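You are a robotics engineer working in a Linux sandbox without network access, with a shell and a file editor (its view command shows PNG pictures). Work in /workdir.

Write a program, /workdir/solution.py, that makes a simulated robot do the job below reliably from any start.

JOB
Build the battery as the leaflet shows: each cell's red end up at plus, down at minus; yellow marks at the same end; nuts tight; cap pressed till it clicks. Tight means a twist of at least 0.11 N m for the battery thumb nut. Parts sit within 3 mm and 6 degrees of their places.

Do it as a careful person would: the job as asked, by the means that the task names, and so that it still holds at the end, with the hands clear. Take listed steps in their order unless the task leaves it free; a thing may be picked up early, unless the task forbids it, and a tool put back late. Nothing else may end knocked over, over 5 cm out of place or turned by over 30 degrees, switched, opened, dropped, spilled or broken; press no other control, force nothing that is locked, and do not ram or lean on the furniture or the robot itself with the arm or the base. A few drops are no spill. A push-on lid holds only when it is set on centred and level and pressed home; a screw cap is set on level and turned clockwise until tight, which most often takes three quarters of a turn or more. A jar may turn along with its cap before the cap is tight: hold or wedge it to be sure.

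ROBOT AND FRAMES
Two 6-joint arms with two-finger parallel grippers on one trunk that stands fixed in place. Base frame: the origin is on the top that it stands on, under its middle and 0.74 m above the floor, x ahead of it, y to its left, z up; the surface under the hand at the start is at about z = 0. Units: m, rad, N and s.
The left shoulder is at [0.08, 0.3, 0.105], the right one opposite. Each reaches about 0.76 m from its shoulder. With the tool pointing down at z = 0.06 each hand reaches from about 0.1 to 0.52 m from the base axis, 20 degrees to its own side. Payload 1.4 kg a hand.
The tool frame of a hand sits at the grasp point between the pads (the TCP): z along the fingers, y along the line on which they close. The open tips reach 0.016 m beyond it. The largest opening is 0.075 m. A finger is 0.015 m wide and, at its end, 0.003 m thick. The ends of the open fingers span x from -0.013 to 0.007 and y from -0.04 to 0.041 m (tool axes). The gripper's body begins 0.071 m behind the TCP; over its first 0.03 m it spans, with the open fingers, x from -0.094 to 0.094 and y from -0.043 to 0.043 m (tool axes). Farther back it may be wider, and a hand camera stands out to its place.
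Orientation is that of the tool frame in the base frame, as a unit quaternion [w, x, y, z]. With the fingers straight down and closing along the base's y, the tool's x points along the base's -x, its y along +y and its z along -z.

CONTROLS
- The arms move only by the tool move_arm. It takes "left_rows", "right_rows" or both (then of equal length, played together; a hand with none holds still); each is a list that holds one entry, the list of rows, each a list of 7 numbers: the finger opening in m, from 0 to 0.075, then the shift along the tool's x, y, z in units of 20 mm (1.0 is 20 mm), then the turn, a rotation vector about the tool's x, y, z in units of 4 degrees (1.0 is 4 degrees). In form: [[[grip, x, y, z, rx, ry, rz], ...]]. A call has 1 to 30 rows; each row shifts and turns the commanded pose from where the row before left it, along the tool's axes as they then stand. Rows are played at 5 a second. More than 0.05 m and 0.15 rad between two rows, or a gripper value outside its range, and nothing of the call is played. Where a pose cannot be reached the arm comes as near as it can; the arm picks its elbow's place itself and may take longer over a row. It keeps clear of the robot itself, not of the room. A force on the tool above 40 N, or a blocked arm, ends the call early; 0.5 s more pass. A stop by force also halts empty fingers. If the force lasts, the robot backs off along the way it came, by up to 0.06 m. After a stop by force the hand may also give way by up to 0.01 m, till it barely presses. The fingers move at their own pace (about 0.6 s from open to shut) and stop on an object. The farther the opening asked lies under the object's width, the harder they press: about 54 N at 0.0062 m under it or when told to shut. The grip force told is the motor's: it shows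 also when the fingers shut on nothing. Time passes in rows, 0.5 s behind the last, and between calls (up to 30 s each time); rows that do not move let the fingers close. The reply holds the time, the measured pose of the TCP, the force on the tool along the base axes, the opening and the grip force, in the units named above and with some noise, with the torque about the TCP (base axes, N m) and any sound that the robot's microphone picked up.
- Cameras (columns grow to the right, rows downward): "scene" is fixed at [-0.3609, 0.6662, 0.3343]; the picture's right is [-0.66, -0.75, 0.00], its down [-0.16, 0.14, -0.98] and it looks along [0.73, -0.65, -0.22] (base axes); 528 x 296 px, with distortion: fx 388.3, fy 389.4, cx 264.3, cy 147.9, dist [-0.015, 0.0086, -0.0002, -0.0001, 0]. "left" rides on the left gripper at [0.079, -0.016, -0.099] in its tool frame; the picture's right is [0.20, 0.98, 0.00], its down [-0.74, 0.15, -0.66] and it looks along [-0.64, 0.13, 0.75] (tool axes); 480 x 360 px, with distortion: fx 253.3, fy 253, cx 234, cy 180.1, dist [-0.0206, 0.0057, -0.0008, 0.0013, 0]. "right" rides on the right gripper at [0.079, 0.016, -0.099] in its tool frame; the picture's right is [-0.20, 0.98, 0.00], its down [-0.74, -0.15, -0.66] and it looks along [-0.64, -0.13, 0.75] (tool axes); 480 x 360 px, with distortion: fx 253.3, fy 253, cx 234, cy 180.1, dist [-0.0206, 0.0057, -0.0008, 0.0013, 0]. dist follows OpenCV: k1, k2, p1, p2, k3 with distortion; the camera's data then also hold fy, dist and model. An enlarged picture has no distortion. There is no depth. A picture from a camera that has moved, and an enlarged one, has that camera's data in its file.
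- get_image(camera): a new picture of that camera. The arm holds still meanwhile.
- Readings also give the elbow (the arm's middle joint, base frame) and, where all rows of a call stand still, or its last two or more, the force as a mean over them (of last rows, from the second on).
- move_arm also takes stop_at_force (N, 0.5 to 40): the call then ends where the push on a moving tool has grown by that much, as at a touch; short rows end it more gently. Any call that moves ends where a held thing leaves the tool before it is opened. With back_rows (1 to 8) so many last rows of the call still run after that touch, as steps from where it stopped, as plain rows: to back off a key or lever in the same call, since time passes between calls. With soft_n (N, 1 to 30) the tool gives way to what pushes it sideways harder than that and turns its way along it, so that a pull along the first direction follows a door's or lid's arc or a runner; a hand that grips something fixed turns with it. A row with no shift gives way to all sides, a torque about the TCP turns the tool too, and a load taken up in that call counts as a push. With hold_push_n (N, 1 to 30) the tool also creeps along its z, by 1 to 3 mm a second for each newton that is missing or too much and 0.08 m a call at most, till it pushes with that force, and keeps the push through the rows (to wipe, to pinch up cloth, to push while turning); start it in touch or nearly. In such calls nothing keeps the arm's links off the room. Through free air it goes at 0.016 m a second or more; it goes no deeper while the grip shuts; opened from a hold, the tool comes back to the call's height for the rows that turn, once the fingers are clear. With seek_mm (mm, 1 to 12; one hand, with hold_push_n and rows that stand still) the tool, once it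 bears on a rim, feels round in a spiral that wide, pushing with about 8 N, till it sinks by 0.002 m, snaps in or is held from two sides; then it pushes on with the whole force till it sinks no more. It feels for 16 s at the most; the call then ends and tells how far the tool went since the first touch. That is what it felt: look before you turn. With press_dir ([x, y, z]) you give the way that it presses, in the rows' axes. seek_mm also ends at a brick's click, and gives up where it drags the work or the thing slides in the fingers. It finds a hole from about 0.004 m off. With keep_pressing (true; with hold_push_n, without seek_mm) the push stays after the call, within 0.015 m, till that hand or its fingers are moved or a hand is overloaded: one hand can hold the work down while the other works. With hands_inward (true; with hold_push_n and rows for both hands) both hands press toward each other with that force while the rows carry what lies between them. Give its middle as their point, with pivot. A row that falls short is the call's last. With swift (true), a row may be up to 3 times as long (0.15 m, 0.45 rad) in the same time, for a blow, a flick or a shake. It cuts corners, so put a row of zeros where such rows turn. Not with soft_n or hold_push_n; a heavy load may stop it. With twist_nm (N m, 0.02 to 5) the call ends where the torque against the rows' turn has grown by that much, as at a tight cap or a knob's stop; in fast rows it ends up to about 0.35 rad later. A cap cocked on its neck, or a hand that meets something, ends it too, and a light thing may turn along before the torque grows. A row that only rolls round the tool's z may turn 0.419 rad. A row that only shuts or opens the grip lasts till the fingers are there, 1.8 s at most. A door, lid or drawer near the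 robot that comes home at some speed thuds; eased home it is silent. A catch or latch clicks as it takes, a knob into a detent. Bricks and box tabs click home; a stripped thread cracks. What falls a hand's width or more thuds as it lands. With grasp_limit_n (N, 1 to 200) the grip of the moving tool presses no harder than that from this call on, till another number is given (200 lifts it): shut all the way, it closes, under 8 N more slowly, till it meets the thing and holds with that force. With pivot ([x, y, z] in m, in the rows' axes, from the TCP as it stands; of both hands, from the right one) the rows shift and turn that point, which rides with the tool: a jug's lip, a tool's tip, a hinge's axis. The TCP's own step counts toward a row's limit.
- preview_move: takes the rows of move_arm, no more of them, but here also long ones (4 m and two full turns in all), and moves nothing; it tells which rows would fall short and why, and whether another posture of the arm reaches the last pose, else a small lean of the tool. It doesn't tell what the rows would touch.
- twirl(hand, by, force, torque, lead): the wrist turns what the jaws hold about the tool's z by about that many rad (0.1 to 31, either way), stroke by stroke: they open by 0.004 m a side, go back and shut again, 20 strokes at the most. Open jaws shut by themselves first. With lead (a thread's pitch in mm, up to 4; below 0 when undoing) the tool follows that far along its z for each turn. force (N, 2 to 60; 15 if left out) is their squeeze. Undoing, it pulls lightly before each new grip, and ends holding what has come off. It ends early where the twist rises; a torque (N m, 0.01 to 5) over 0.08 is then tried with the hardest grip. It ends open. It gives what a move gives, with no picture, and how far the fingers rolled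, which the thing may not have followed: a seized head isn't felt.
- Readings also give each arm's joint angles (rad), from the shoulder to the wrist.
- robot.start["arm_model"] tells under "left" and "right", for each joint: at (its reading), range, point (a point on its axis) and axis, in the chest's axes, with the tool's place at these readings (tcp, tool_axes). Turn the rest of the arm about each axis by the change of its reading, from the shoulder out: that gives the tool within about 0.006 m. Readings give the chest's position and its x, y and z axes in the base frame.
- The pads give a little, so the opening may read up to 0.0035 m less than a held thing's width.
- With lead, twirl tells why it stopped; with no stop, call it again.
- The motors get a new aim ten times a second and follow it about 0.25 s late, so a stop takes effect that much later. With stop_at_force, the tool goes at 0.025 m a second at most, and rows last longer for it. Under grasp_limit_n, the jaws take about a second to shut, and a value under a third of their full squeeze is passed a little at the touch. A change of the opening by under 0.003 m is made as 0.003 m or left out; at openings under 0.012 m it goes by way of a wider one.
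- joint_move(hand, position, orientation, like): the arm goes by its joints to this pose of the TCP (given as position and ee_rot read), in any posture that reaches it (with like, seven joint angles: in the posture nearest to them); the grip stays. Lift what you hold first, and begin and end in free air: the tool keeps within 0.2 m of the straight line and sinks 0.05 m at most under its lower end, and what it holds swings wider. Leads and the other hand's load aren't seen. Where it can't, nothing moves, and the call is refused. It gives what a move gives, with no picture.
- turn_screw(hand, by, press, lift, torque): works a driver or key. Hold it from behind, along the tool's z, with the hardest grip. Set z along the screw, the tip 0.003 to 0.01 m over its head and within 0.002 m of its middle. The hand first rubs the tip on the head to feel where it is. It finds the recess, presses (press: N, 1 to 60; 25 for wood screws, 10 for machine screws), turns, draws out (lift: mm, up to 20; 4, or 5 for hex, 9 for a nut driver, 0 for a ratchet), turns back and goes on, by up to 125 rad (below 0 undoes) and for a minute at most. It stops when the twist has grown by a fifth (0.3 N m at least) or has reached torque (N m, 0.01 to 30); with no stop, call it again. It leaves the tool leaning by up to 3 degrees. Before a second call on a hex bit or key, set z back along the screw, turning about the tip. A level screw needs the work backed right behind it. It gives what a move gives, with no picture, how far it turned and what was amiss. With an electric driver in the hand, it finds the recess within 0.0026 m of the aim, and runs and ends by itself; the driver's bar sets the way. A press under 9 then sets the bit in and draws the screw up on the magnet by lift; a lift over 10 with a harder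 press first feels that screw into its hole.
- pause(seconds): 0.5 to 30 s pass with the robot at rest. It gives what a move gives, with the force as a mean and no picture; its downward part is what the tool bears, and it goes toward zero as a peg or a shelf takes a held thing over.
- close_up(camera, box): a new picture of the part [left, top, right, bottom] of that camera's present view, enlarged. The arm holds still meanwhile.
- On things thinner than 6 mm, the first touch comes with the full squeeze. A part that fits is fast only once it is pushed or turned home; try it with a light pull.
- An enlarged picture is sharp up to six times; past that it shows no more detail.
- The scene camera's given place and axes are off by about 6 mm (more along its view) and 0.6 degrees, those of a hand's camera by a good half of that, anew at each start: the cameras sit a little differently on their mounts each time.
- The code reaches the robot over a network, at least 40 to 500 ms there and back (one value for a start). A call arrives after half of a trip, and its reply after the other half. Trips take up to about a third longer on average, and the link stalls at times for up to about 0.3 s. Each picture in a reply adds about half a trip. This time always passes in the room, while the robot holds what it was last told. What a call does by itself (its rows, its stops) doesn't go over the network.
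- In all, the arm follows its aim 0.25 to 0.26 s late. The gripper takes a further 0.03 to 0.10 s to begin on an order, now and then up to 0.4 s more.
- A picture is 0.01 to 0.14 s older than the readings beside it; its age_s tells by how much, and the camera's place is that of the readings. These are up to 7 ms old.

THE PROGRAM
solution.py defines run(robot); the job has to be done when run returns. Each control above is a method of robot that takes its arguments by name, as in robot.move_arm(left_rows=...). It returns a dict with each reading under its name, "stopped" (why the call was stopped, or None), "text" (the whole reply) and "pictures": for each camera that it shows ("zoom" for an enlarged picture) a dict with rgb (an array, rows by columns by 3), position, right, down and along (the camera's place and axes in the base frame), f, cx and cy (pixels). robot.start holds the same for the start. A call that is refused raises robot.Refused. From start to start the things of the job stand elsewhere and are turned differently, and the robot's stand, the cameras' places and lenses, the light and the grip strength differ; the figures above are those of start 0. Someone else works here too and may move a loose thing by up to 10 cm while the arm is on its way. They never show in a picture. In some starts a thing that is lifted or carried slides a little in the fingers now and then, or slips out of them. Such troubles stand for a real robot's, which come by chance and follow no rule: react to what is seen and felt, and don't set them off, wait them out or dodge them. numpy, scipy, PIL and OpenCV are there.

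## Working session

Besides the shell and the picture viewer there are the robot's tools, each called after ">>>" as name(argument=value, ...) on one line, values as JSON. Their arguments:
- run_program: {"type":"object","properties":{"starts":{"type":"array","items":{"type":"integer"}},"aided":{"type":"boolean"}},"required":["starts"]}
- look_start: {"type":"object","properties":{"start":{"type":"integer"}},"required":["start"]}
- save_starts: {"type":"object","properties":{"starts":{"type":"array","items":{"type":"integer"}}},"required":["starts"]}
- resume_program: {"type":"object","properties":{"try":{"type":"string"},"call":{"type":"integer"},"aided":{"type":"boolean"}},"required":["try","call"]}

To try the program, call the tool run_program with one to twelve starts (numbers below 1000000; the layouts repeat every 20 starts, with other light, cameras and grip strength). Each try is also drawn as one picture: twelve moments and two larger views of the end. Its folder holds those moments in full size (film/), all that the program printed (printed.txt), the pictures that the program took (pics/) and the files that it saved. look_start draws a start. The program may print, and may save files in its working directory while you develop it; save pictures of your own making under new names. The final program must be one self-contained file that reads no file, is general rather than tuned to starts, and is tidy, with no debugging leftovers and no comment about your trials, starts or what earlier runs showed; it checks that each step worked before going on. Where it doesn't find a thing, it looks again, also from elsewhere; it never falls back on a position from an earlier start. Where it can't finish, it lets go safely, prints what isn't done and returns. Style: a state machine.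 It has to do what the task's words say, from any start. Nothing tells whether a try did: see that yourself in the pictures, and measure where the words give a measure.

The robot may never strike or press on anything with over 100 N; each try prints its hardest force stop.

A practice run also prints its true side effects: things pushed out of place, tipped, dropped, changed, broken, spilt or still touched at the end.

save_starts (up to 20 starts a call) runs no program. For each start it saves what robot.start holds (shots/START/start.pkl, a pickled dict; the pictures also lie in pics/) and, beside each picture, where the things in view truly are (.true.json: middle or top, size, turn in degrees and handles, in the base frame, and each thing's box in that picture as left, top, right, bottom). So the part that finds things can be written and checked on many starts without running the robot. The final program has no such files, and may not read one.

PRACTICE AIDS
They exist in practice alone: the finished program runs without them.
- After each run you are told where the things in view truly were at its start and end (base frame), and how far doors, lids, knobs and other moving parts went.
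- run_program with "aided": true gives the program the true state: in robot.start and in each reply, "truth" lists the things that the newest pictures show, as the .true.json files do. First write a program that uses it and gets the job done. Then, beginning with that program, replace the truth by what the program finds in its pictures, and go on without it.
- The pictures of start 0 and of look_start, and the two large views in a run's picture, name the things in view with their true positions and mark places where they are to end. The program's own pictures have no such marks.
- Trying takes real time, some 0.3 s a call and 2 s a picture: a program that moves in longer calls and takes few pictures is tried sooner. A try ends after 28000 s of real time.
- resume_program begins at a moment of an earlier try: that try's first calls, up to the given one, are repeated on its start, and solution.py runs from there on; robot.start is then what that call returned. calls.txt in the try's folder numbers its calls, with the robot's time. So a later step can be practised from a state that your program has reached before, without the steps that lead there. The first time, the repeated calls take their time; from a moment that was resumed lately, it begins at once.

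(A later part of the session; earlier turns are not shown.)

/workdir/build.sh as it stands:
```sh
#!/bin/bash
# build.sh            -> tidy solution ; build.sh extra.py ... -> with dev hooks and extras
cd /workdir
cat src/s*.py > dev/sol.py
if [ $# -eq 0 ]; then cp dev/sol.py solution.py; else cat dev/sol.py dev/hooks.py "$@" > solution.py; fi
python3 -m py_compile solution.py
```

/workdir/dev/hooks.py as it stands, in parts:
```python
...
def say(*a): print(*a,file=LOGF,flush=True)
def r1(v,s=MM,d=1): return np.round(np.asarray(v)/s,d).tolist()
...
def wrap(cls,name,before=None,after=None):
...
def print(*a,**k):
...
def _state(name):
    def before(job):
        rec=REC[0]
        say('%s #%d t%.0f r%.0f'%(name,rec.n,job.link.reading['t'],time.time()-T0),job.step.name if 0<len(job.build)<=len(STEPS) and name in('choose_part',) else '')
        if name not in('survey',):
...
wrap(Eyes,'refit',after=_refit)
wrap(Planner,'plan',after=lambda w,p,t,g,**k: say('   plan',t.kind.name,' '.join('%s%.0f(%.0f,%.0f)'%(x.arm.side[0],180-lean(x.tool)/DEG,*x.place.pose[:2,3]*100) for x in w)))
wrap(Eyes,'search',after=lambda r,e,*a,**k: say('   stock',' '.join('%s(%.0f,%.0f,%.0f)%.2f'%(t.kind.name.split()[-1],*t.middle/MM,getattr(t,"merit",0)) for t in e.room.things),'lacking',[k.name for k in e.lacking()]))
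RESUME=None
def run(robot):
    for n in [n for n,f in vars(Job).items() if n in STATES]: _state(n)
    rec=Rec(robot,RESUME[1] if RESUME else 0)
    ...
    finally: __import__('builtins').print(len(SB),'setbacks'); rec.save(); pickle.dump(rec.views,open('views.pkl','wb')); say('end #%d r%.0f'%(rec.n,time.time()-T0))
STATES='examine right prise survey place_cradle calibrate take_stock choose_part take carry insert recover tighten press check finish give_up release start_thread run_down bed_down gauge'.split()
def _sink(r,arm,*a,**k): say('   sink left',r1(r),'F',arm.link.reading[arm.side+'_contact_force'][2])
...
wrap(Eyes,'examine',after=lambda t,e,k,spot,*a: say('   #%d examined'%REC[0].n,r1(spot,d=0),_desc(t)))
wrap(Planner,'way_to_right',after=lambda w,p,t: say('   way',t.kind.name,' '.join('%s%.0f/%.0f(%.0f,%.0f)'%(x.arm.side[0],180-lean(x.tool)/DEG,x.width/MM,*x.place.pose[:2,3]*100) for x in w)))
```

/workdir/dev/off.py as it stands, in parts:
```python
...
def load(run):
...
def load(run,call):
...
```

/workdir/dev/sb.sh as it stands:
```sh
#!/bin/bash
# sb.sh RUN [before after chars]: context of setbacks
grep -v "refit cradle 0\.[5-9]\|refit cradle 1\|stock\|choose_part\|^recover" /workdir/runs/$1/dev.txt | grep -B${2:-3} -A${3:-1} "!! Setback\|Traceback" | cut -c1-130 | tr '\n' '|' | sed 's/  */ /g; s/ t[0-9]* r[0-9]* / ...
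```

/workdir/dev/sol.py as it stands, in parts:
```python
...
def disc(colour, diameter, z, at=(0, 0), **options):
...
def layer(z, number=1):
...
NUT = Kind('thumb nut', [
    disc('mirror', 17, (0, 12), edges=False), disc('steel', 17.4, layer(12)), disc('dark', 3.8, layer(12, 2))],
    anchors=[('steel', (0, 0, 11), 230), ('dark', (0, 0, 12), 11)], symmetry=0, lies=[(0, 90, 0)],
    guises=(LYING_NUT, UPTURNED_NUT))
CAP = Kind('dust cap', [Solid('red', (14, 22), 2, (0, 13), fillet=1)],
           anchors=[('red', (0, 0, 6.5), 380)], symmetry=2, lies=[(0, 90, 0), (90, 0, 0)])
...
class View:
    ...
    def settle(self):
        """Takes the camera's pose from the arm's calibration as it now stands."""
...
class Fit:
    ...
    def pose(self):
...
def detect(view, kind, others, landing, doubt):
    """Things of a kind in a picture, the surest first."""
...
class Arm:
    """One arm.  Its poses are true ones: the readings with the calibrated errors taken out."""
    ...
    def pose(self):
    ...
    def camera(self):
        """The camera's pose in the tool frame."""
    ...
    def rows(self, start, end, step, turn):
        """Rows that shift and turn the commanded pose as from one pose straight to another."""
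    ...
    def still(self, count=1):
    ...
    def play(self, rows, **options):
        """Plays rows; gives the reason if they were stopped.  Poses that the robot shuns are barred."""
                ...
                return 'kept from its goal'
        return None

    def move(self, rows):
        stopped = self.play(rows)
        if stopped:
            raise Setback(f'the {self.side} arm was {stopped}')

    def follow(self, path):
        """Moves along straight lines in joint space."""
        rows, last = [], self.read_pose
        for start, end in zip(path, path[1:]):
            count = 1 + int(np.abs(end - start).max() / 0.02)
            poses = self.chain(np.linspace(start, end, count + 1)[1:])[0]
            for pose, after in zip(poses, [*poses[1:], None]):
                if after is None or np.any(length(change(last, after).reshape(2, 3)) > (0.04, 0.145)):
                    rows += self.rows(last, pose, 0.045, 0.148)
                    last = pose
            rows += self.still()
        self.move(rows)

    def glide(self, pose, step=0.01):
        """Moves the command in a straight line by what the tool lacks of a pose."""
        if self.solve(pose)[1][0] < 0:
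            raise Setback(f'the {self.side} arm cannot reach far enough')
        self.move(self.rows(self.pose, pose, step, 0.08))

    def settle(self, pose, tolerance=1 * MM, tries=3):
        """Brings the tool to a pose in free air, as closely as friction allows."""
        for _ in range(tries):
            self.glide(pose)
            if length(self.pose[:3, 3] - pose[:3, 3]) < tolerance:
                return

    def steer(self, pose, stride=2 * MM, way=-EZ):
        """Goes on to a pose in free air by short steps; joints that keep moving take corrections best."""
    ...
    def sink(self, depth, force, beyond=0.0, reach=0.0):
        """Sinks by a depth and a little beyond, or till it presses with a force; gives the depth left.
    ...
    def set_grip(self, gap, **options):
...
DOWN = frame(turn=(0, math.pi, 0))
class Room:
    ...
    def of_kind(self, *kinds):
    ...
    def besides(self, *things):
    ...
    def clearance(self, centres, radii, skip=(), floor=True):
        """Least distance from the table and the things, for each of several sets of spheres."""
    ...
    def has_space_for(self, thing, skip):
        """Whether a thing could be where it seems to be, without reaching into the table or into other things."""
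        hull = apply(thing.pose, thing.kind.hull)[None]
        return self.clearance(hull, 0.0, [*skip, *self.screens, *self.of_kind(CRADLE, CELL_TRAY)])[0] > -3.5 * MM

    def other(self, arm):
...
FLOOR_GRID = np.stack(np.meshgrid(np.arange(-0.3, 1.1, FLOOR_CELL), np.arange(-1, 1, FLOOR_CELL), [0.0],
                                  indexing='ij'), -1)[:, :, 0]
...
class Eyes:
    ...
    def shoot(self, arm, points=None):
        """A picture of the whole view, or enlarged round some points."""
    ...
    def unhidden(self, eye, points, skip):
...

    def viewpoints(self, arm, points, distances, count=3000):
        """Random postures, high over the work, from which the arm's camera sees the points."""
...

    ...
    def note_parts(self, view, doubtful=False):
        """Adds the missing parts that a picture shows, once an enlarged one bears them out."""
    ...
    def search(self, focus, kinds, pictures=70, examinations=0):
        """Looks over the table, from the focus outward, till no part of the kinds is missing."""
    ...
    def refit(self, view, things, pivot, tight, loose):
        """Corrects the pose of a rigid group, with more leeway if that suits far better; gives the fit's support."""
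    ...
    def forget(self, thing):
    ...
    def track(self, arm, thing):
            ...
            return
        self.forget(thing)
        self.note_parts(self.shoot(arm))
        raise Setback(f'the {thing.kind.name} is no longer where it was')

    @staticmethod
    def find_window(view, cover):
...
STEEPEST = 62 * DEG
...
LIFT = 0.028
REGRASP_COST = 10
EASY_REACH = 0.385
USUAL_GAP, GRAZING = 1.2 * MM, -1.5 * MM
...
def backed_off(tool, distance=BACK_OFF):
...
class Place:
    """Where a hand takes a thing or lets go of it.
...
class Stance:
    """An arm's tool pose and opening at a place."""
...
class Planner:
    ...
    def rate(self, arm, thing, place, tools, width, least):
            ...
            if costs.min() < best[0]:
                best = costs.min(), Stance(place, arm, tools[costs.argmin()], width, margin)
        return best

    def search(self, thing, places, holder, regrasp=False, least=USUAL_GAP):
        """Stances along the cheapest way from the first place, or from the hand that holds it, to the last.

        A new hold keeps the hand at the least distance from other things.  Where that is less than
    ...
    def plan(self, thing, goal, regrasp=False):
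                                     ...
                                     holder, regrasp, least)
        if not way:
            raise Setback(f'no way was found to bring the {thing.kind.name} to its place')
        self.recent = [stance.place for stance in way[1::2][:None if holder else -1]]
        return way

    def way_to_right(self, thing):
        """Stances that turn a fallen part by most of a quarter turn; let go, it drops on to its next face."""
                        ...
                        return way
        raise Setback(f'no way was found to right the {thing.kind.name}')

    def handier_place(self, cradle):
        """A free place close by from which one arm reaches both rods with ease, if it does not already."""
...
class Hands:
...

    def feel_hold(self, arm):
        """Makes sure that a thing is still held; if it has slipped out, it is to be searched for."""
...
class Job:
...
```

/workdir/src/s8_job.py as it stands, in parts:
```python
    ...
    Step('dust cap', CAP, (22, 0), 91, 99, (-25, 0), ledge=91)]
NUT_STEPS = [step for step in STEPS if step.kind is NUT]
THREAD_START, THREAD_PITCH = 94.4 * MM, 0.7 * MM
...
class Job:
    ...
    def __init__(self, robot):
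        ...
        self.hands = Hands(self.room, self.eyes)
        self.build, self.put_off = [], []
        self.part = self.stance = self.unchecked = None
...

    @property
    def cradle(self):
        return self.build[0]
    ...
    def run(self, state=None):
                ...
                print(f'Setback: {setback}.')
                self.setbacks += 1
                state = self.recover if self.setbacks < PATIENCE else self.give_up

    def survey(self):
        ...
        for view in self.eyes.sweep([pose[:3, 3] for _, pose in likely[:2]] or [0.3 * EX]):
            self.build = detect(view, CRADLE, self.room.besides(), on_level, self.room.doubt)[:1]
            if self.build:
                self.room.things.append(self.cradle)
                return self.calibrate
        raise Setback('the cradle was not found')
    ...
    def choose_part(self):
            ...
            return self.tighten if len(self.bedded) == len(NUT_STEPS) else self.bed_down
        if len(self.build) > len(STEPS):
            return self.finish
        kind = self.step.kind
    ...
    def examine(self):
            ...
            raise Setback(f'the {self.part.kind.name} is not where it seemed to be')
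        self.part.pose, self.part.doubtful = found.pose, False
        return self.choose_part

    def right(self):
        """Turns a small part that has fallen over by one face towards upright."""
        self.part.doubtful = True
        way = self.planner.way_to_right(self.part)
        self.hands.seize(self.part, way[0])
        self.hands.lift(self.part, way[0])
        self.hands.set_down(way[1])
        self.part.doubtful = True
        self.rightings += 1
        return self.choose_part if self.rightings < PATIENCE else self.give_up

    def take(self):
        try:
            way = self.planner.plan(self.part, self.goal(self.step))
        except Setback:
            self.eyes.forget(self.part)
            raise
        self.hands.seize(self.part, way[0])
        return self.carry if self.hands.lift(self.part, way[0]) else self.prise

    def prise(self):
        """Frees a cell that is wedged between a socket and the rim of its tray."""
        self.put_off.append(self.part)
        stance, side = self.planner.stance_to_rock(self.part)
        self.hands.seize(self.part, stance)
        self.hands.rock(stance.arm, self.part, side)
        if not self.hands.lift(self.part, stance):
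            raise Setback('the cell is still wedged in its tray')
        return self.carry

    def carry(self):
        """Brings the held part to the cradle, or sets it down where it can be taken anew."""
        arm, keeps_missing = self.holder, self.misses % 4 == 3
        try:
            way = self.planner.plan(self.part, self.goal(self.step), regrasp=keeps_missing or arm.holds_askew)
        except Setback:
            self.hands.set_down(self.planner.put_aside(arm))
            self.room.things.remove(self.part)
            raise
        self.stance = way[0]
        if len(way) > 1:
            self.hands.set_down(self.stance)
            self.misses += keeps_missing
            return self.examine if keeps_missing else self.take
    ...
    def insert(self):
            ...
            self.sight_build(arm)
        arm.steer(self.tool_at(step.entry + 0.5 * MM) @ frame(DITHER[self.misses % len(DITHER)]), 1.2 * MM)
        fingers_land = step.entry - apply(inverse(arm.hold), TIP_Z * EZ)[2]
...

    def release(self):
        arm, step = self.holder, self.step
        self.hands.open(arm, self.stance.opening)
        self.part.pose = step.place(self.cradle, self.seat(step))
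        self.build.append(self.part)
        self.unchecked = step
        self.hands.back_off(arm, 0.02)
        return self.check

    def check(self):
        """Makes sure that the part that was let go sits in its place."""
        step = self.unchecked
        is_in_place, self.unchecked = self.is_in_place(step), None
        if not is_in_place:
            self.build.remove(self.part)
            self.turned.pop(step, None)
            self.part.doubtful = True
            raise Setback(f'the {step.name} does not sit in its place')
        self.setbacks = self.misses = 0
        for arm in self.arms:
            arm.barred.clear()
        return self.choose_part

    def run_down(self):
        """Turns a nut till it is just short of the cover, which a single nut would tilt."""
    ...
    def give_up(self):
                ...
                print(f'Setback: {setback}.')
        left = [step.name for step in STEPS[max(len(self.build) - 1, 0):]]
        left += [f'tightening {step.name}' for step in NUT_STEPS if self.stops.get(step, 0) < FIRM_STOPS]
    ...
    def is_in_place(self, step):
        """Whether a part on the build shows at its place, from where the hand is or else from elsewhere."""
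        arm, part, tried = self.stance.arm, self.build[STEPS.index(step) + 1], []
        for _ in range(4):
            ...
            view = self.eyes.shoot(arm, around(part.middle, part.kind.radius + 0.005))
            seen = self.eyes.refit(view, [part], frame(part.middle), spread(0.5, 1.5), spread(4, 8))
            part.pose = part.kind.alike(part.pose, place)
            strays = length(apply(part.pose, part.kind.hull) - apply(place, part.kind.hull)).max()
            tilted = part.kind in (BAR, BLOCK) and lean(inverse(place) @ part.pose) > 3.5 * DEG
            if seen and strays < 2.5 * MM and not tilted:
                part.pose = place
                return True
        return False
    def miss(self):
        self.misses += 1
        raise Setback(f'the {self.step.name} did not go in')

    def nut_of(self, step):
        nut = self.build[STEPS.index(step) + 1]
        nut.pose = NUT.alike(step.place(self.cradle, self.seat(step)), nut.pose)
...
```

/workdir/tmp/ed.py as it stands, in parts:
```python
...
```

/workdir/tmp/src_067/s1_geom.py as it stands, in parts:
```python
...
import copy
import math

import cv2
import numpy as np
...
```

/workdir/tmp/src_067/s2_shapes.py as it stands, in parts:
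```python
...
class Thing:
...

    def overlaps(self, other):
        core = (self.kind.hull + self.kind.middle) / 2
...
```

```bash
cd /workdir/tmp; head -12 ../src/s1_geom.py; cat > e72.py <<'E'
from ed import *
# A: no ghosts
sub('s5','''        hull = apply(thing.pose, thing.kind.hull)[None]
        return self.clearance(hull, 0.0, [*skip, *self.screens, *self.of_kind(CRADLE, CELL_TRAY)])[0] > -3.5 * MM
''','''        hull, skip = apply(thing.pose, thing.kind.hull)[None], [*skip, *self.screens, *self.of_kind(CRADLE, CELL_TRAY)]
        parts = [other for other in self.besides(*skip) if other.kind is not KIT_TRAY]
        return self.clearance(hull, 0.0, skip)[0] > -3.5 * MM and not any(map(thing.overlaps, parts))
''')
# hidden things
sub('s5','''    def viewpoints(self''','''    def is_hidden(self, arm, tool, thing, pose):
        """Whether other things would hide most of a thing at a pose from a hand's camera."""
        return self.unhidden(apply(tool, arm.camera[:3, 3]), apply(pose, thing.kind.hull[::3]), [thing]).mean() < 0.35

    def viewpoints(self''')
sub('s5','''            return
        self.forget(thing)
        self.note_parts(self.shoot(arm))
        raise Setback(f'the {thing.kind.name} is no longer where it was')
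''','''        elif not self.is_hidden(arm, view.tool, thing, thing.pose):
            self.forget(thing)
            self.note_parts(self.shoot(arm))
            raise Setback(f'the {thing.kind.name} is no longer where it was')
''')
sub('s6','''                best = costs.min(), Stance(place, arm, tools[costs.argmin()], width, margin)
        return best
''','''                best = costs.min(), Stance(place, arm, tools[costs.argmin()], width, margin)
        cost, stance = best
        if stance and place.steepest == STEEPEST:
            cost += HIDDEN_COST * self.eyes.is_hidden(arm, backed_off(stance.tool), thing, place.pose)
        return cost, stance
''')
sub('s6','REGRASP_COST = 10\n','REGRASP_COST, HIDDEN_COST = 10, 8\n')
# planner: no way -> None
sub('s6','''        if not way:
            raise Setback(f'no way was found to bring the {thing.kind.name} to its place')
        self.recent = [stance.place for stance in way[1::2][:None if holder else -1]]
        return way
''','''        if way:
            self.recent = [stance.place for stance in way[1::2][:None if holder else -1]]
        return way
''')
sub('s6','''        raise Setback(f'no way was found to right the {thing.kind.name}')
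''','''        return None

    def stance_to_nudge(self, thing):
        """A stance with shut fingers behind a thing; by its last offset they push it to where it can be gripped."""
        hull, hand = apply(thing.pose, thing.kind.hull), hand_spheres(0)
        heights = np.outer((hull[:, 2].min() + 4 * MM - thing.middle[2], 1 * MM), EZ)
        leans = frame(turn=np.array([0 * EX, EX, -EX, EY, -EY]) * 20 * DEG)
        hands = (leans[:, None] @ spin(np.arange(1, 4) * 90 * DEG) @ DOWN @ frame(-TIP_Z * EZ)).reshape(-1, 4, 4)
        for distance in (0.04, 0.06, 0.09):
            for turn in spin(RANDOM.permutation(24) * 15 * DEG):
                way = turn[:3, 0]
                path = hull + 2 * MM * EZ + np.linspace(0, distance, 8)[:, None, None] * way
                gaps = self.room.clearance(path, 0.0, [thing], floor=False)
                end = Place(shifted(thing.pose, distance * way))
                if gaps.min() < min(gaps[0], 0) - 1 * MM or not self.is_on_table(end.pose[:3, 3]):
                    continue
                line = thing.middle - np.outer(np.arange(0, 0.08, MM), way)
                behind = line[np.argmax(thing.distance(line) > 12 * MM)]
                tools = (frame(behind + heights)[:, None] @ turn @ hands).reshape(-1, 4, 4)
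                above = apply(shifted(tools, np.array([0, 0.01, 0.02])[:, None, None] * EZ), hand[:, :3])
                tools = tools[np.all(thing.distance(above) > hand[:, 3] + 2 * MM, axis=(0, 2))]
                push = np.outer((0.3, 0.6, 1), way) * (distance + 7 * MM)
                place = Place(thing.pose, 0, (LIFT * EZ, *push), 0, (0,))
                rated = [self.rate(arm, thing, place, tools, 0, USUAL_GAP) for arm in self.arms if len(tools)]
                _, stance = min(rated, key=lambda pair: pair[0], default=(0, None))
                if stance and self.search(thing, [end, end], None, least=2 * MM):
                    return stance
        return None

    def is_on_table(self, point):
        return point[0] > 0.08 and self.eyes.green[length(FLOOR_GRID - point * (1, 1, 0)) < 0.15].max() > 0.5
''')
sub('s7','''    def feel_hold(self, arm):''','''    def nudge(self, thing, stance):
        """Pushes a thing along with shut fingers."""
        arm, push = stance.arm, stance.place.offsets[-1]
        arm.set_grip(0)
        self.go(arm, shifted(stance.tool, LIFT * EZ))
        arm.settle(shifted(stance.tool, 0.02 * EZ), 2 * MM)
        if arm.sink(arm.pose[2, 3] - stance.tool[2, 3], 5) < 4 * MM:
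            arm.glide(shifted(stance.tool, push), 4 * MM)
            thing.pose = shifted(thing.pose, push - 7 * MM * unit(push))
            arm.glide(shifted(stance.tool, push - 6 * MM * unit(push) + 3 * MM * EZ))

    def feel_hold(self, arm):''')
# job
sub('s8','''NUT_STEPS = [''','''HIDDEN_BY = {HOLDER: (CELL,), COVER: (BAR, BLOCK)}
NUT_STEPS = [''')
cut('s8','        self.build, self.put_off = [], []','    @property\n    def holder','''        self.cradle = self.part = self.stance = None
        self.placed, self.unchecked, self.put_off = {}, [], []
        self.turned, self.stops, self.bedded = {}, {}, set()
        self.surveyed = self.cradle_placed = self.cradle_lost = False
        self.setbacks, self.misses, self.rightings = Counter(), Counter(), Counter()

    @property
    def build(self):
        return [self.cradle, *self.placed.values()]

    @property
    def step(self):
        return next((step for step in STEPS if step not in self.placed), None)

''')
sub('s8','''                self.setbacks += 1
                state = self.recover if self.setbacks < PATIENCE else self.give_up''','''                self.setbacks[self.step] += 1
                state = self.recover if self.setbacks[self.step] < PATIENCE else self.give_up''')
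sub('s8','''            self.build = detect(view, CRADLE, self.room.besides(), on_level, self.room.doubt)[:1]
            if self.build:
                self.room.things.append(self.cradle)
''','''            found = detect(view, CRADLE, self.room.besides(), on_level, self.room.doubt)
            if found:
                self.cradle = found[0]
                self.room.things.append(self.cradle)
''')
sub('s8','''        if len(self.build) > len(STEPS):
            return self.finish''','''        if not self.step:
            return self.finish''')
cut('s8','        self.part.pose, self.part.doubtful = found.pose, False','    def prise(self):','''        self.part.pose, self.part.doubtful = found.pose, False
        place = self.step.place(self.cradle, self.step.seat)
        if self.part.kind is CELL and self.part.strays_from(place) < 4 * MM:
            self.part.pose, self.placed[self.step] = place, self.part
        return self.choose_part

    def right(self):
        """Turns a small part that has fallen over by one face towards upright."""
        way = self.planner.way_to_right(self.part)
        if not way:
            return self.free
        self.part.doubtful = True
        self.hands.seize(self.part, way[0])
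        self.hands.lift(self.part, way[0])
        self.hands.set_down(way[1])
        self.part.doubtful = True
        self.rightings[self.step] += 1
        return self.choose_part if self.rightings[self.step] < PATIENCE else self.give_up

    def take(self):
        way = self.planner.plan(self.part, self.goal(self.step))
        if not way:
            return self.free
        self.hands.seize(self.part, way[0])
        return self.carry if self.hands.lift(self.part, way[0]) else self.prise

    def free(self):
        """Leaves a part that no hand can grip for later; then pushes it into the open, or else searches anew."""
        self.put_off.append(self.part)
        self.part.doubtful = True
        tries = self.put_off.count(self.part)
        if tries > 1:
            stance = tries < 6 and self.planner.stance_to_nudge(self.part)
            if stance:
                self.hands.nudge(self.part, stance)
            else:
                self.eyes.forget(self.part)
        raise Setback(f'no way was found to grip the {self.part.kind.name}')

''')
cut('s8','        arm, keeps_missing = self.holder','        self.stance = way[0]','''        arm, keeps_missing = self.holder, self.misses[self.step] % 4 == 3
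        way = self.planner.plan(self.part, self.goal(self.step), regrasp=keeps_missing or arm.holds_askew)
        if not way:
            self.hands.set_down(self.planner.put_aside(arm))
            self.part.doubtful = True
            raise Setback(f'no way was found to bring the {self.part.kind.name} to its place')
''')
sub('s8','self.misses += keeps_missing','self.misses[self.step] += keeps_missing')
sub('s8','DITHER[self.misses % len(DITHER)]','DITHER[self.misses[step] % len(DITHER)]')
sub('s8','        self.misses += 1\n','        self.misses[self.step] += 1\n')
cut('s8','    def release(self):','    def run_down(self):','''    def release(self):
        """Lets go of the part.  It is to be checked, and so are all that the next one will hide."""
        arm, step = self.holder, self.step
        self.hands.open(arm, self.stance.opening)
        self.part.pose, self.placed[step] = step.place(self.cradle, self.seat(step)), self.part
        hidden = HIDDEN_BY.get(self.step and self.step.kind, ())
        self.unchecked = [other for other in self.placed if other is step or other.kind in hidden]
        self.hands.back_off(arm, 0.02)
        return self.check

    def check(self):
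        """Makes sure that a part on the build sits in its place."""
        step = self.unchecked[-1]
        is_in_place = self.is_in_place(step)
        self.unchecked.remove(step)
        if not is_in_place:
            self.placed.pop(step).doubtful = True
            self.turned.pop(step, None)
            raise Setback(f'the {step.name} does not sit in its place')
        for arm in self.arms:
            arm.barred.clear()
        return self.check if self.unchecked else self.choose_part

''')
sub('s8','left = [step.name for step in STEPS[max(len(self.build) - 1, 0):]]','left = [step.name for step in STEPS if step not in self.placed]')
sub('s8','self.stance.arm, self.build[STEPS.index(step) + 1], []','self.stance.arm, self.placed[step], []')
sub('s8','nut = self.build[STEPS.index(step) + 1]','nut = self.placed[step]')
cut('s8','            part.pose = part.kind.alike(part.pose, place)\n','                part.pose = place\n                return True','''            tilted = part.kind in (BAR, BLOCK) and lean(inverse(place) @ part.pose) > 3.5 * DEG
            if support > (0.6 if part.kind is CELL else 0) and part.strays_from(place) < 2.5 * MM and not tilted:
''')
sub('s8','seen = self.eyes.refit(view, [part]','support = self.eyes.refit(view, [part]')
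sub('s2','''    def overlaps(self, other):''','''    def strays_from(self, pose):
        """How far its farthest point is from where it would be at a pose."""
        return length(apply(self.kind.alike(self.pose, pose), self.kind.hull) - apply(pose, self.kind.hull)).max()

    def overlaps(self, other):''')
sub('s1','import math\n','import math\nfrom collections import Counter\n')
E
python3 e72.py; cd ..; grep -n "def shifted" -A6 src/s1_geom.py; grep -n "def apply" -A6 src/s1_geom.py; grep -n "def frame(" -A10 src/s1_geom.py; grep -n "    def distance" -A12 src/s2_shapes.py | head -16; grep -n "self.build\b" src/s8_job.py | grep -v "self.build)\|self.build,"; awk 'length>120' src/*.py
```

```text
"""Builds the six-cell battery as its leaflet shows.

The hand cameras find the parts by fitting their shapes to the pictures, and the arms are
calibrated on the cradle.  A state machine then takes the leaflet's steps one by one: find the
part, take it (passing it between the hands where reach or its way up demands), set it in,
check the result.  Lengths are in metres, except in the tables of shapes, which use mm.
"""
import copy
import math

import cv2
import numpy as np
79:def shifted(pose, offset):
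80-    """The pose moved along the base axes."""
81-    return frame(offset) @ pose
82-
83-
84-def turned_about(point, angles):
85-    """Clockwise turns, as seen from above, about the upright through a point."""
57:def apply(pose, points):
58-    """Points of a frame in its parent's axes; a stack of poses gives a stack of results."""
59-    points = np.asarray(points, float)
60-    if points.ndim == 1:
61-        return pose[..., :3, :3] @ points + pose[..., :3, 3]
62-    return points @ np.swapaxes(pose[..., :3, :3], -1, -2) + pose[..., None, :3, 3]
63-
31:def frame(place=(0, 0, 0), turn=(0, 0, 0)):
32-    """Pose from a place and a rotation vector, or many poses from arrays of them."""
33-    place, turn = np.broadcast_arrays(np.asarray(place, float), np.asarray(turn, float))
34-    pose = np.zeros(place.shape[:-1] + (4, 4))
35-    matrices = Rotation.from_rotvec(turn.reshape(-1, 3).copy()).as_matrix()
36-    pose[..., :3, :3] = matrices.reshape(place.shape + (3,))
37-    pose[..., :3, 3] = place
38-    pose[..., 3, 3] = 1
39-    return pose
40-
41-
51:    def distance(self, points):
52-        """Signed distance of points from the surface."""
53-        over = np.abs(points - self.centre) - self.half
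54-        flat = over[..., :2] + self.radius
55-        side = length(np.maximum(flat, 0)) + np.minimum(flat.max(-1), 0) - self.radius
56-        return (np.hypot(np.maximum(side, 0), np.maximum(over[..., 2], 0))
57-                + np.minimum(np.maximum(side, over[..., 2]), 0))
58-
59-    def skin(self, pitch):
60-        """Points on the faces, with their normals."""
61-        steps = [((np.arange(n) + 0.5) / n * 2 - 1) * half for half in self.half
62-                 for n in [max(1, round(2 * half / pitch))]]
63-        rim, outward = self.outline(max(8, int(4 * self.half[:2].sum() / pitch)))
--
271:    def distance(self, points):
272-        local = apply(inverse(self.pose), points)
149:        loose = [thing for thing in self.room.of_kind(kind) if thing not in self.build]
    disc('mirror', 17, (2.2, 12), edges=False), disc('steel', 17.4, (1.95, 2.2)), disc('steel', 10, (0, 2), edges=False),
            return 12 * np.maximum(length(sight) - near, 0) + 10 * np.maximum(0.75 - unit(sight)[:, 2], 0) + 12 * repeats
```

```bash
cd /workdir/tmp; cat > e73.py <<'E'
from ed import *
sub('s6','or not self.is_on_table(end.pose[:3, 3]):','or end.pose[0, 3] < 0.08:')
cut('s6','    def is_on_table(self','    def handier_place','')
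sub('s2','''    disc('mirror', 17, (2.2, 12), edges=False), disc('steel', 17.4, (1.95, 2.2)), disc('steel', 10, (0, 2), edges=False),
    disc('dark', 3.5, layer(-0.02))],''','''    disc('mirror', 17, (2.2, 12), edges=False), disc('steel', 17.4, (1.95, 2.2)),
    disc('steel', 10, (0, 2), edges=False), disc('dark', 3.5, layer(-0.02))],''')
sub('s5','''            return 12 * np.maximum(length(sight) - near, 0) + 10 * np.maximum(0.75 - unit(sight)[:, 2], 0) + 12 * repeats
''','''            flatness = np.maximum(0.75 - unit(sight)[:, 2], 0)
            return 12 * np.maximum(length(sight) - near, 0) + 10 * flatness + 12 * repeats
''')
E
python3 e73.py; cd ..; python3 - <<'E'
s=open('dev/hooks.py').read()
s=s.replace("job.step.name if 0<len(job.build)<=len(STEPS) and name in('choose_part',)","job.step.name if job.step and name in('choose_part',)")
s=s.replace("t,g,**k: say('   plan'","t,g,**k: w and say('   plan'").replace("w,p,t: say('   way'","w,p,t: w and say('   way'")
s=s.replace("STATES='examine ","STATES='free examine ")
s+="wrap(Planner,'stance_to_nudge',after=lambda w,p,t: say('   nudge',w and (w.arm.side,r1(w.tool[:3,3]),round(180-lean(w.tool)/DEG),r1(w.place.offsets[-1]))))\n"
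open('dev/hooks.py','w').write(s)
E
grep -n "RESUME\[2\]" dev/hooks.py | cut -c200-900; cat dev/res.sh; ./build.sh /dev/null; cat > tmp/t74.py <<'E'
import sys; sys.path.insert(0,'/workdir/dev')
from off import *
job=load('068_start166',351); job.cradle=job.__dict__['build'][0]; job.placed=dict(zip(STEPS,job.__dict__['build'][1:]))
p=job.part; print(r1(p.middle),r1(p.pose[:3,2],1,2),p in job.room.things)
t=time.time(); print(job.planner.plan(p,job.goal(job.step)),time.time()-t)
for i in range(6):
    t=time.time(); w=job.planner.stance_to_nudge(p); print(w and (w.arm.side,r1(w.tool[:3,3]),round(180-lean(w.tool)/DEG),r1(w.place.offsets[-1])),time.time()-t)
E
python3 tmp/t74.py
```

```text
.setdefault('bedded',set()); job.eyes.green=job.eyes.green.astype(np.float32)/100
#!/bin/bash
# res.sh RUN CALL STATE [extra files] : build a solution that resumes from a checkpoint
cd /workdir; run=$1; call=$2; st=$3; shift 3
python3 -c "
import base64,zlib
print('RESUME=',repr(('$st' if '$st'!='-' else None,$call,base64.b64encode(zlib.compress(open('runs/$run/ck/$call.pkl','rb').read())).decode())))" > tmp/resume.py
./build.sh tmp/resume.py "$@"
[205.9, 211.1, 10.5] [0.89, -0.45, 0.0] False
None 14.190165281295776
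('right', [198.3, 182.6, 26.5], 20, [12.2, 45.4, 0.0]) 6.84682822227478
('left', [197.1, 195.9, 26.5], 20, [23.5, 40.7, 0.0]) 3.695145606994629
('left', [197.1, 195.9, 26.5], 20, [23.5, 40.7, 0.0]) 8.060839176177979
('left', [197.1, 195.9, 26.5], 20, [23.5, 40.7, 0.0]) 1.371938705444336
('left', [197.1, 195.9, 26.5], 20, [23.5, 40.7, 0.0]) 3.4244372844696045
('left', [197.1, 195.9, 26.5], 20, [23.5, 40.7, 0.0]) 4.112947940826416
```

```bash
cd /workdir; python3 - <<'E'
s=open('dev/hooks.py').read()
s=s.replace("job.eyes.green=job.eyes.green.astype(np.float32)/100\n","job.eyes.green=job.eyes.green.astype(np.float32)/100; FIX(job)\n")
s=s.replace("RESUME=None\n","RESUME=None\ndef FIX(job): pass\n")
open('dev/hooks.py','w').write(s)
E
cat > tmp/x166.py <<'E'
def FIX(job):
    b=job.__dict__.pop('build'); job.cradle=b[0]; job.placed=dict(zip(STEPS,b[1:])); job.unchecked=[]
    job.setbacks,job.misses,job.rightings=Counter(),Counter(),Counter(); job.room.things.append(job.part); job.eyes.mirages.clear(); job.put_off=[job.part]
    job.put_off+=[t for t in job.room.of_kind(CELL) if t is not job.part]*5
def _stop(job):
    if job.step.kind is HOLDER: raise Abort
wrap(Job,'take',_stop)
E
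dev/res.sh 068_start166 351 choose_part tmp/x166.py
```

```text
(no output)
```

>>> resume_program(try="068_start166", call=351)

```text
start 166: the program ran to its end; ended at 1290 s after 424 calls; force stops 0; side effects: none; picture: runs/069_start166/film.png
truly, at the start (base frame, m): cell cradle middle [0.262, 0.163, 0.048], turned 28.0 degrees; round cell middle [0.247, 0.463, 0.039], turned 172.0 degrees; round cell middle [0.339, 0.477, 0.04], turned -79.0 degrees; round cell middle [0.272, 0.395, 0.039], turned -90.0 degrees; round cell middle [0.332, 0.395, 0.039], turned -90.0 degrees; round cell middle [0.272, 0.338, 0.039], turned -90.0 degrees; round cell middle [0.332, 0.338, 0.039], turned -90.0 degrees; link bar middle [0.138, -0.088, 0.005], turned -4.0 degrees; top holder middle [0.272, -0.03, 0.011], turned -90.0 degrees; terminal block middle [0.208, 0.017, 0.015], turned 174.0 degrees; battery cover middle [0.362, -0.03, 0.009], turned -90.0 degrees; battery thumb nut middle [0.399, -0.118, 0.01], turned -127.0 degrees; battery thumb nut middle [0.401, -0.177, 0.01], turned -52.0 degrees; dust cap middle [0.339, -0.156, 0.011], turned -102.0 degrees; cell tray middle [0.294, 0.395, 0.01], turned -90.0 degrees; battery kit tray middle [0.304, -0.08, 0.005], turned -90.0 degrees
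truly, at the end (base frame, m): cell cradle middle [0.262, 0.163, 0.048], turned 28.0 degrees; round cell middle [0.279, 0.186, 0.039], turned 76.0 degrees; round cell middle [0.291, 0.164, 0.039], turned 71.0 degrees; round cell middle [0.234, 0.163, 0.039], turned 128.0 degrees; round cell middle [0.246, 0.141, 0.039], turned 62.0 degrees; round cell middle [0.256, 0.175, 0.039], turned -111.0 degrees; round cell middle [0.268, 0.152, 0.039], turned -73.0 degrees; link bar middle [0.138, -0.088, 0.005], turned -4.0 degrees; link bar middle [0.278, -0.165, 0.009], turned 140.0 degrees; top holder middle [0.272, -0.03, 0.011], turned -90.0 degrees; terminal block middle [0.208, 0.017, 0.015], turned 174.0 degrees; battery cover middle [0.362, -0.03, 0.009], turned -90.0 degrees; battery thumb nut middle [0.399, -0.118, 0.01], turned -127.0 degrees; battery thumb nut middle [0.401, -0.177, 0.01], turned -52.0 degrees; dust cap middle [0.339, -0.156, 0.011], turned -102.0 degrees; battery leaflet middle [0.533, 0.14, 0.133], turned -90.0 degrees
5 setbacks
```

```bash
cd /workdir; grep -v "stock\|^recover\|hold cell\|sink left\|spiral" runs/069_start166/dev.txt | cut -c1-130 | awk 'NR<62 || NR>100' | tr '\n' '|' | sed 's/  */ /g' | cut -c1-7000
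```

```text
choose_part #351 t572 r156 cell 3|take #351 t572 r156 |free #351 t572 r169 | nudge ('right', [198.3, 182.6, 26.5], 20, [12.2, 45.4, 0.0])| !! Setback: no way was found to grip the cell.|choose_part #362 t616 r185 cell 3|examine #362 t616 r185 | #366 examined [206.0, 211.0, 10.0] cell 0.67 at [206.0, 211.0, 12.0] lean 92|choose_part #366 t622 r191 cell 3|take #366 t622 r191 |free #366 t622 r201 | nudge ('left', [181.5, 196.6, 28.7], 0, [40.7, 23.5, 0.0])| !! Setback: no way was found to grip the cell.|choose_part #380 t672 r217 cell 3|examine #380 t672 r217 | #386 examined [240.0, 231.0, 12.0] cell 0.70 at [220.0, 237.0, 9.0] lean 89|choose_part #386 t684 r226 cell 3|take #386 t684 r226 |free #386 t684 r246 | nudge ('left', [211.3, 222.2, 25.0], 20, [23.5, 40.7, 0.0])| !! Setback: no way was found to grip the cell.|choose_part #401 t736 r262 cell 3|examine #401 t736 r262 | #406 examined [240.0, 272.0, 9.0] cell 0.69 at [240.0, 282.0, 11.0] lean 90|choose_part #406 t744 r270 cell 3|take #406 t744 r270 | plan cell l0(21,29) l0(11,51) l45(11,51) l45(15,14) l0(15,14) l0(22,16)| #409 refit cell 0.98 n125 [0.3, -0.5, -0.3] [0.5, 1.6, 0.1] |carry #419 t774 r288 | plan cell l0(11,51) l45(11,51) l45(15,14) l0(15,14) l0(22,16)|take #432 t796 r297 | plan cell l45(11,51) l45(15,14) l0(15,14) l0(22,16)| #435 refit cell 0.93 n127 [0.5, -0.6, -0.0] [-0.0, 0.0, 0.6] |carry #444 t813 r304 | plan cell l45(15,14) l0(15,14) l0(22,16)|take #458 t838 r317 | plan cell l0(15,14) l0(22,16)| #461 refit cell 0.99 n132 [0.8, -1.2, -0.0] [0.1, -0.3, -0.0] |carry #470 t853 r322 | plan cell l0(22,16)| #474 refit cradle 0.87 n688 [1.2, -0.1, -0.1] [0.0, -0.2, 0.1] |insert #475 t862 r329 | #481 refit cradle 0.84 n520 [-0.7, 0.2, -0.2] [0.2, -0.1, -0.3] |release #490 t878 r338 |check #493 t882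 r339 | #494 refit cradle 0.86 n577 [0.2, -0.0, -0.1] [0.3, -0.2, -0.1] | #495 refit cell 0.95 n60 [-0.2, -0.0, -0.0] [0.5, -0.2, -0.0] |choose_part #495 t882 r340 cell 4|take #495 t882 r340 | plan cell l0(32,40) l0(24,14)| #498 refit cell 0.97 n102 [0.5, 1.0, 0.0] [0.2, 0.2, 0.0] |carry #508 t899 r346 | plan cell l1(24,14)| #513 refit cradle 0.91 n549 [-0.4, 0.4, 0.2] [-0.0, -0.0, 0.3] |insert #515 t915 r355 | #522 refit cradle 0.85 n653 [-0.2, -0.2, 0.2] [-0.1, -0.0, -0.1] |release #529 t930 r361 |check #532 t934 r362 | #533 refit cradle 0.85 n730 [0.2, 0.0, 0.3] [-0.0, -0.1, -0.0] | #534 refit cell 0.91 n70 [0.2, 0.1, -0.1] [-0.0, 0.0, -0.0] |choose_part #534 t934 r363 cell 5|examine #696 t1178 r479 | #701 examined [344.0, 72.0, 8.0] cell 0.79 at [344.0, 71.0, 10.0] lean 90|choose_part #701 t1189 r487 cell 6|take #701 t1189 r487 | plan cell l30(38,7) l60(36,16) l0(36,16) l0(28,17)| #704 refit cell 0.96 n138 [0.1, 0.3, -0.0] [-0.0, 0.3, 0.1] |carry #714 t1214 r499 | plan cell l60(36,16) l0(36,16) l0(28,17)|take #727 t1235 r510 | plan cell l0(37,16) l0(28,17)| #730 refit cell 0.93 n138 [2.7, -1.1, -0.1] [0.5, -0.1, 0.0] |carry #741 t1253 r516 | plan cell l0(28,17)| #745 refit cradle 0.84 n744 [-0.8, 0.5, -0.2] [0.0, 0.1, -0.1] |insert #746 t1264 r521 | #752 refit cradle 0.84 n598 [0.2, 0.1, -0.3] [-0.2, 0.1, 0.1] |release #760 t1279 r529 |check #763 t1283 r530 | #764 refit cradle 0.85 n670 [-0.2, -0.2, -0.2] [-0.3, 0.1, -0.1] | #765 refit cell 1.00 n71 [0.4, 0.1, 0.0] [0.2, -0.1, 0.0] |check #765 t1283 r531 | #766 refit cradle 0.84 n669 [0.1, 0.3, -0.2] [-0.3, 0.1, -0.0] | #767 refit cell 0.92 n39 [0.2, 0.2, -0.1] [0.4, -0.6, 0.0] |check #767 t1283 r532 | #768 refit cradle 0.86 n669 [0.0, 0.3, -0.3] [-0.3, 0.1, -0.0] | #769 refit cell 1.00 n50 [0.7, -0.4, 0.0] [-1.0, -0.8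, 0.0] |check #769 t1283 r533 | #770 refit cradle 0.85 n670 [0.1, 0.2, -0.3] [-0.3, 0.1, -0.0] | #771 refit cell 1.00 n51 [0.1, -0.1, -0.1] [0.4, -0.1, -0.0] |check #771 t1283 r534 | #772 refit cradle 0.86 n670 [0.1, 0.2, -0.3] [-0.2, 0.1, -0.0] | #773 refit cell 1.00 n22 [-0.1, 0.0, 0.0] [0.5, 0.6, -0.0] |check #773 t1283 r535 | #774 refit cradle 0.86 n670 [0.1, 0.2, -0.3] [-0.3, 0.1, 0.0] | #775 refit cell 1.00 n68 [-0.1, 0.1, 0.0] [-0.1, -0.0, 0.0] |choose_part #775 t1283 r536 top holder|take #775 t1283 r536 |end #775 r536|
```

```bash
cd /workdir; sed -n 1,8p runs/069_start166/dev.txt | cut -c1-120; python3 dev/calls.py 069_start166 352 362 | cut -c1-80; dev/sb.sh 069_start166 5 2 6000 | cut -c1500-4000
```

```text
choose_part #351 t572 r156 cell 3
take #351 t572 r156 
free #351 t572 r169 
   nudge ('right', [198.3, 182.6, 26.5], 20, [12.2, 45.4, 0.0])
   sink left 16.8 F 1.1
  !! Setback: no way was found to grip the cell.
recover #360 t611 r184 
choose_part #362 t616 r185 cell 3
352 r 2 212.2 -299.1 217.3 g0.0 F 0.6 0.2 0.0 T 0.01 j -0.012 
353 l 11 135.8 433.6 216.9 g8.0 F 0.0 -0.6 -1.0 T 0.01 j 0.0 
354 r 30 216.2 190.8 90.6 g0.0 F 1.2 6.8 2.5 T 0.01 j -1.47 
355 r 2 208.4 175.8 60.3 g0.0 F 1.3 5.0 1.4 T 0.07 j -1.456 
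356 r 2 206.2 179.0 47.0 g0.0 F -0.5 -1.6 -0.5 T 0.03 j -1.45 
357 r 1 207.0 179.5 47.4 g0.0 F -1.1 -2.6 -0.8 T 0.01 j -1.443 
358 r 1 206.1 179.9 47.4 g0.0 F 2.2 7.9 0.7 T 0.03 j -1.449 
359 r 2 205.3 181.6 46.3 g0.0 F 0.5 0.9 0.8 T 0.05 j -1.445 
360 r 1 205.8 181.9 46.4 g0.0 F 0.3 4.9 1.1 T -0.03 j -1.445 
361 r 2 205.8 181.9 45.8 g8.0 F 0.5 1.0 0.0 T -0.01 j -1.445 
362 r 15 207.9 179.4 133.7 g8.0 F -1.4 -5.3 -2.6 T 0.01 j -1.452 
```

```bash
cd /workdir/tmp; cat > e74.py <<'E'
from ed import *
sub('s7','''        arm.settle(shifted(stance.tool, 0.02 * EZ), 2 * MM)
        if arm.sink(arm.pose[2, 3] - stance.tool[2, 3], 5) < 4 * MM:
''','''        arm.settle(shifted(stance.tool, 0.02 * EZ), 2 * MM)
        arm.glide(shifted(stance.tool, 0.008 * EZ))
        arm.steer(stance.tool, 2.5 * MM)
        if arm.pose[2, 3] - stance.tool[2, 3] < 4 * MM:
''')
E
python3 e74.py; cd ..; grep -B6 -A3 '!!' runs/069_start166/dev.txt | tail -22 | cut -c1-140
```

```text
choose_part #386 t684 r226 cell 3
take #386 t684 r226 
free #386 t684 r246 
   nudge ('left', [211.3, 222.2, 25.0], 20, [23.5, 40.7, 0.0])
   sink left -0.7 F 1.8
  !! Setback: no way was found to grip the cell.
recover #399 t730 r260 
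choose_part #401 t736 r262 cell 3
examine #401 t736 r262 
--
   plan cell l0(35,26) l0(28,17)
   #678 refit cell 0.96 n138 [0.0, 0.7, -0.0] [0.6, -0.1, 0.0] 
   #689 hold cell 1.00 n108 [0.6, 0.2, 0.4] [-0.0, -0.0, 0.0] 
carry #689 t1168 r473 
   plan cell l0(28,17)
   #690 move_arm {} {'stopped': 'stopped in row 14 (left hand): the held thing left the tool; the commanded pose is now the measured one', '
  !! Setback: the left arm was stopped in row 14 (left hand): the held thing left the tool; the commanded pose is now the measured one.
recover #690 t1173 r476 
  !! Setback: the cell has slipped out of the fingers.
recover #691 t1174 r476 
choose_part #692 t1176 r477 cell 6
   stock cradle(254,164,48)0.76 tray(299,-79,5)0.00 tray(282,401,10)0.00 holder(266,-29,11)0.77 cover(357,-28,9)0.81 bar(274,-165,10)0.85 nu
```

```bash
cd /workdir; cat > dev/slip.py <<'E'
TN={CELL:'round cell',BAR:'link bar',BLOCK:'terminal block',NUT:'battery thumb nut',CAP:'dust cap',HOLDER:'top holder',COVER:'battery cover'}
def _truth(t,e,k,spot,*a):
    T=[x for x in REC[0].truth or [] if x['name']==TN.get(k)]
    if T: x=min(T,key=lambda x:length(np.array(x['centre'])-spot)); say('      truth',r1(x['centre'],d=0),'tilt',x.get('tilt'))
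wrap(Eyes,'examine',after=_truth)
SLIP={'rng':None,'job':None,'n':0,'p':0.3,'last':COVER}
def _init(job,robot):
    SLIP['rng']=np.random.default_rng(int(robot.start['left_position'][2]*1e4)+int(robot.start['pictures']['left']['f']*10)); SLIP['job']=job
wrap(Job,'__init__',_init)
_follow=Arm.follow
def follow(self,path):
    rng=SLIP['rng']
    if not rng or not self.held or self.held.kind is CRADLE or rng.random()>SLIP['p']: return _follow(self,path)
    got=[]; self.move=got.extend
    try: _follow(self,path)
    finally: del self.move
    k=rng.integers(len(got)); rows=[list(r) for r in (got+self.still(2))[:k+2]]
    for r in rows[k:]: r[0]=min(self.gap+.008,.075)
    self.play(rows); self.play([[rows[-1][0]]+[0.]*6]*2); self.set_grip(0); self.play(self.still(3))
    SLIP['n']+=1; job=SLIP['job']; job.setbacks[job.step]-=2
    say('DROP',self.held.kind.name,'#%d'%REC[0].n,r1(self.held.middle,d=0),'cradle',r1(job.cradle.middle,d=0))
    raise Setback('forced drop %d'%SLIP['n'])
Arm.follow=follow
def _end(job):
    __import__('builtins').print('reached the nuts after',SLIP['n'],'drops'); raise Abort
wrap(Job,'run_down',_end)
STOP[0]=8
E
./build.sh dev/slip.py
```

```text
(no output)
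```

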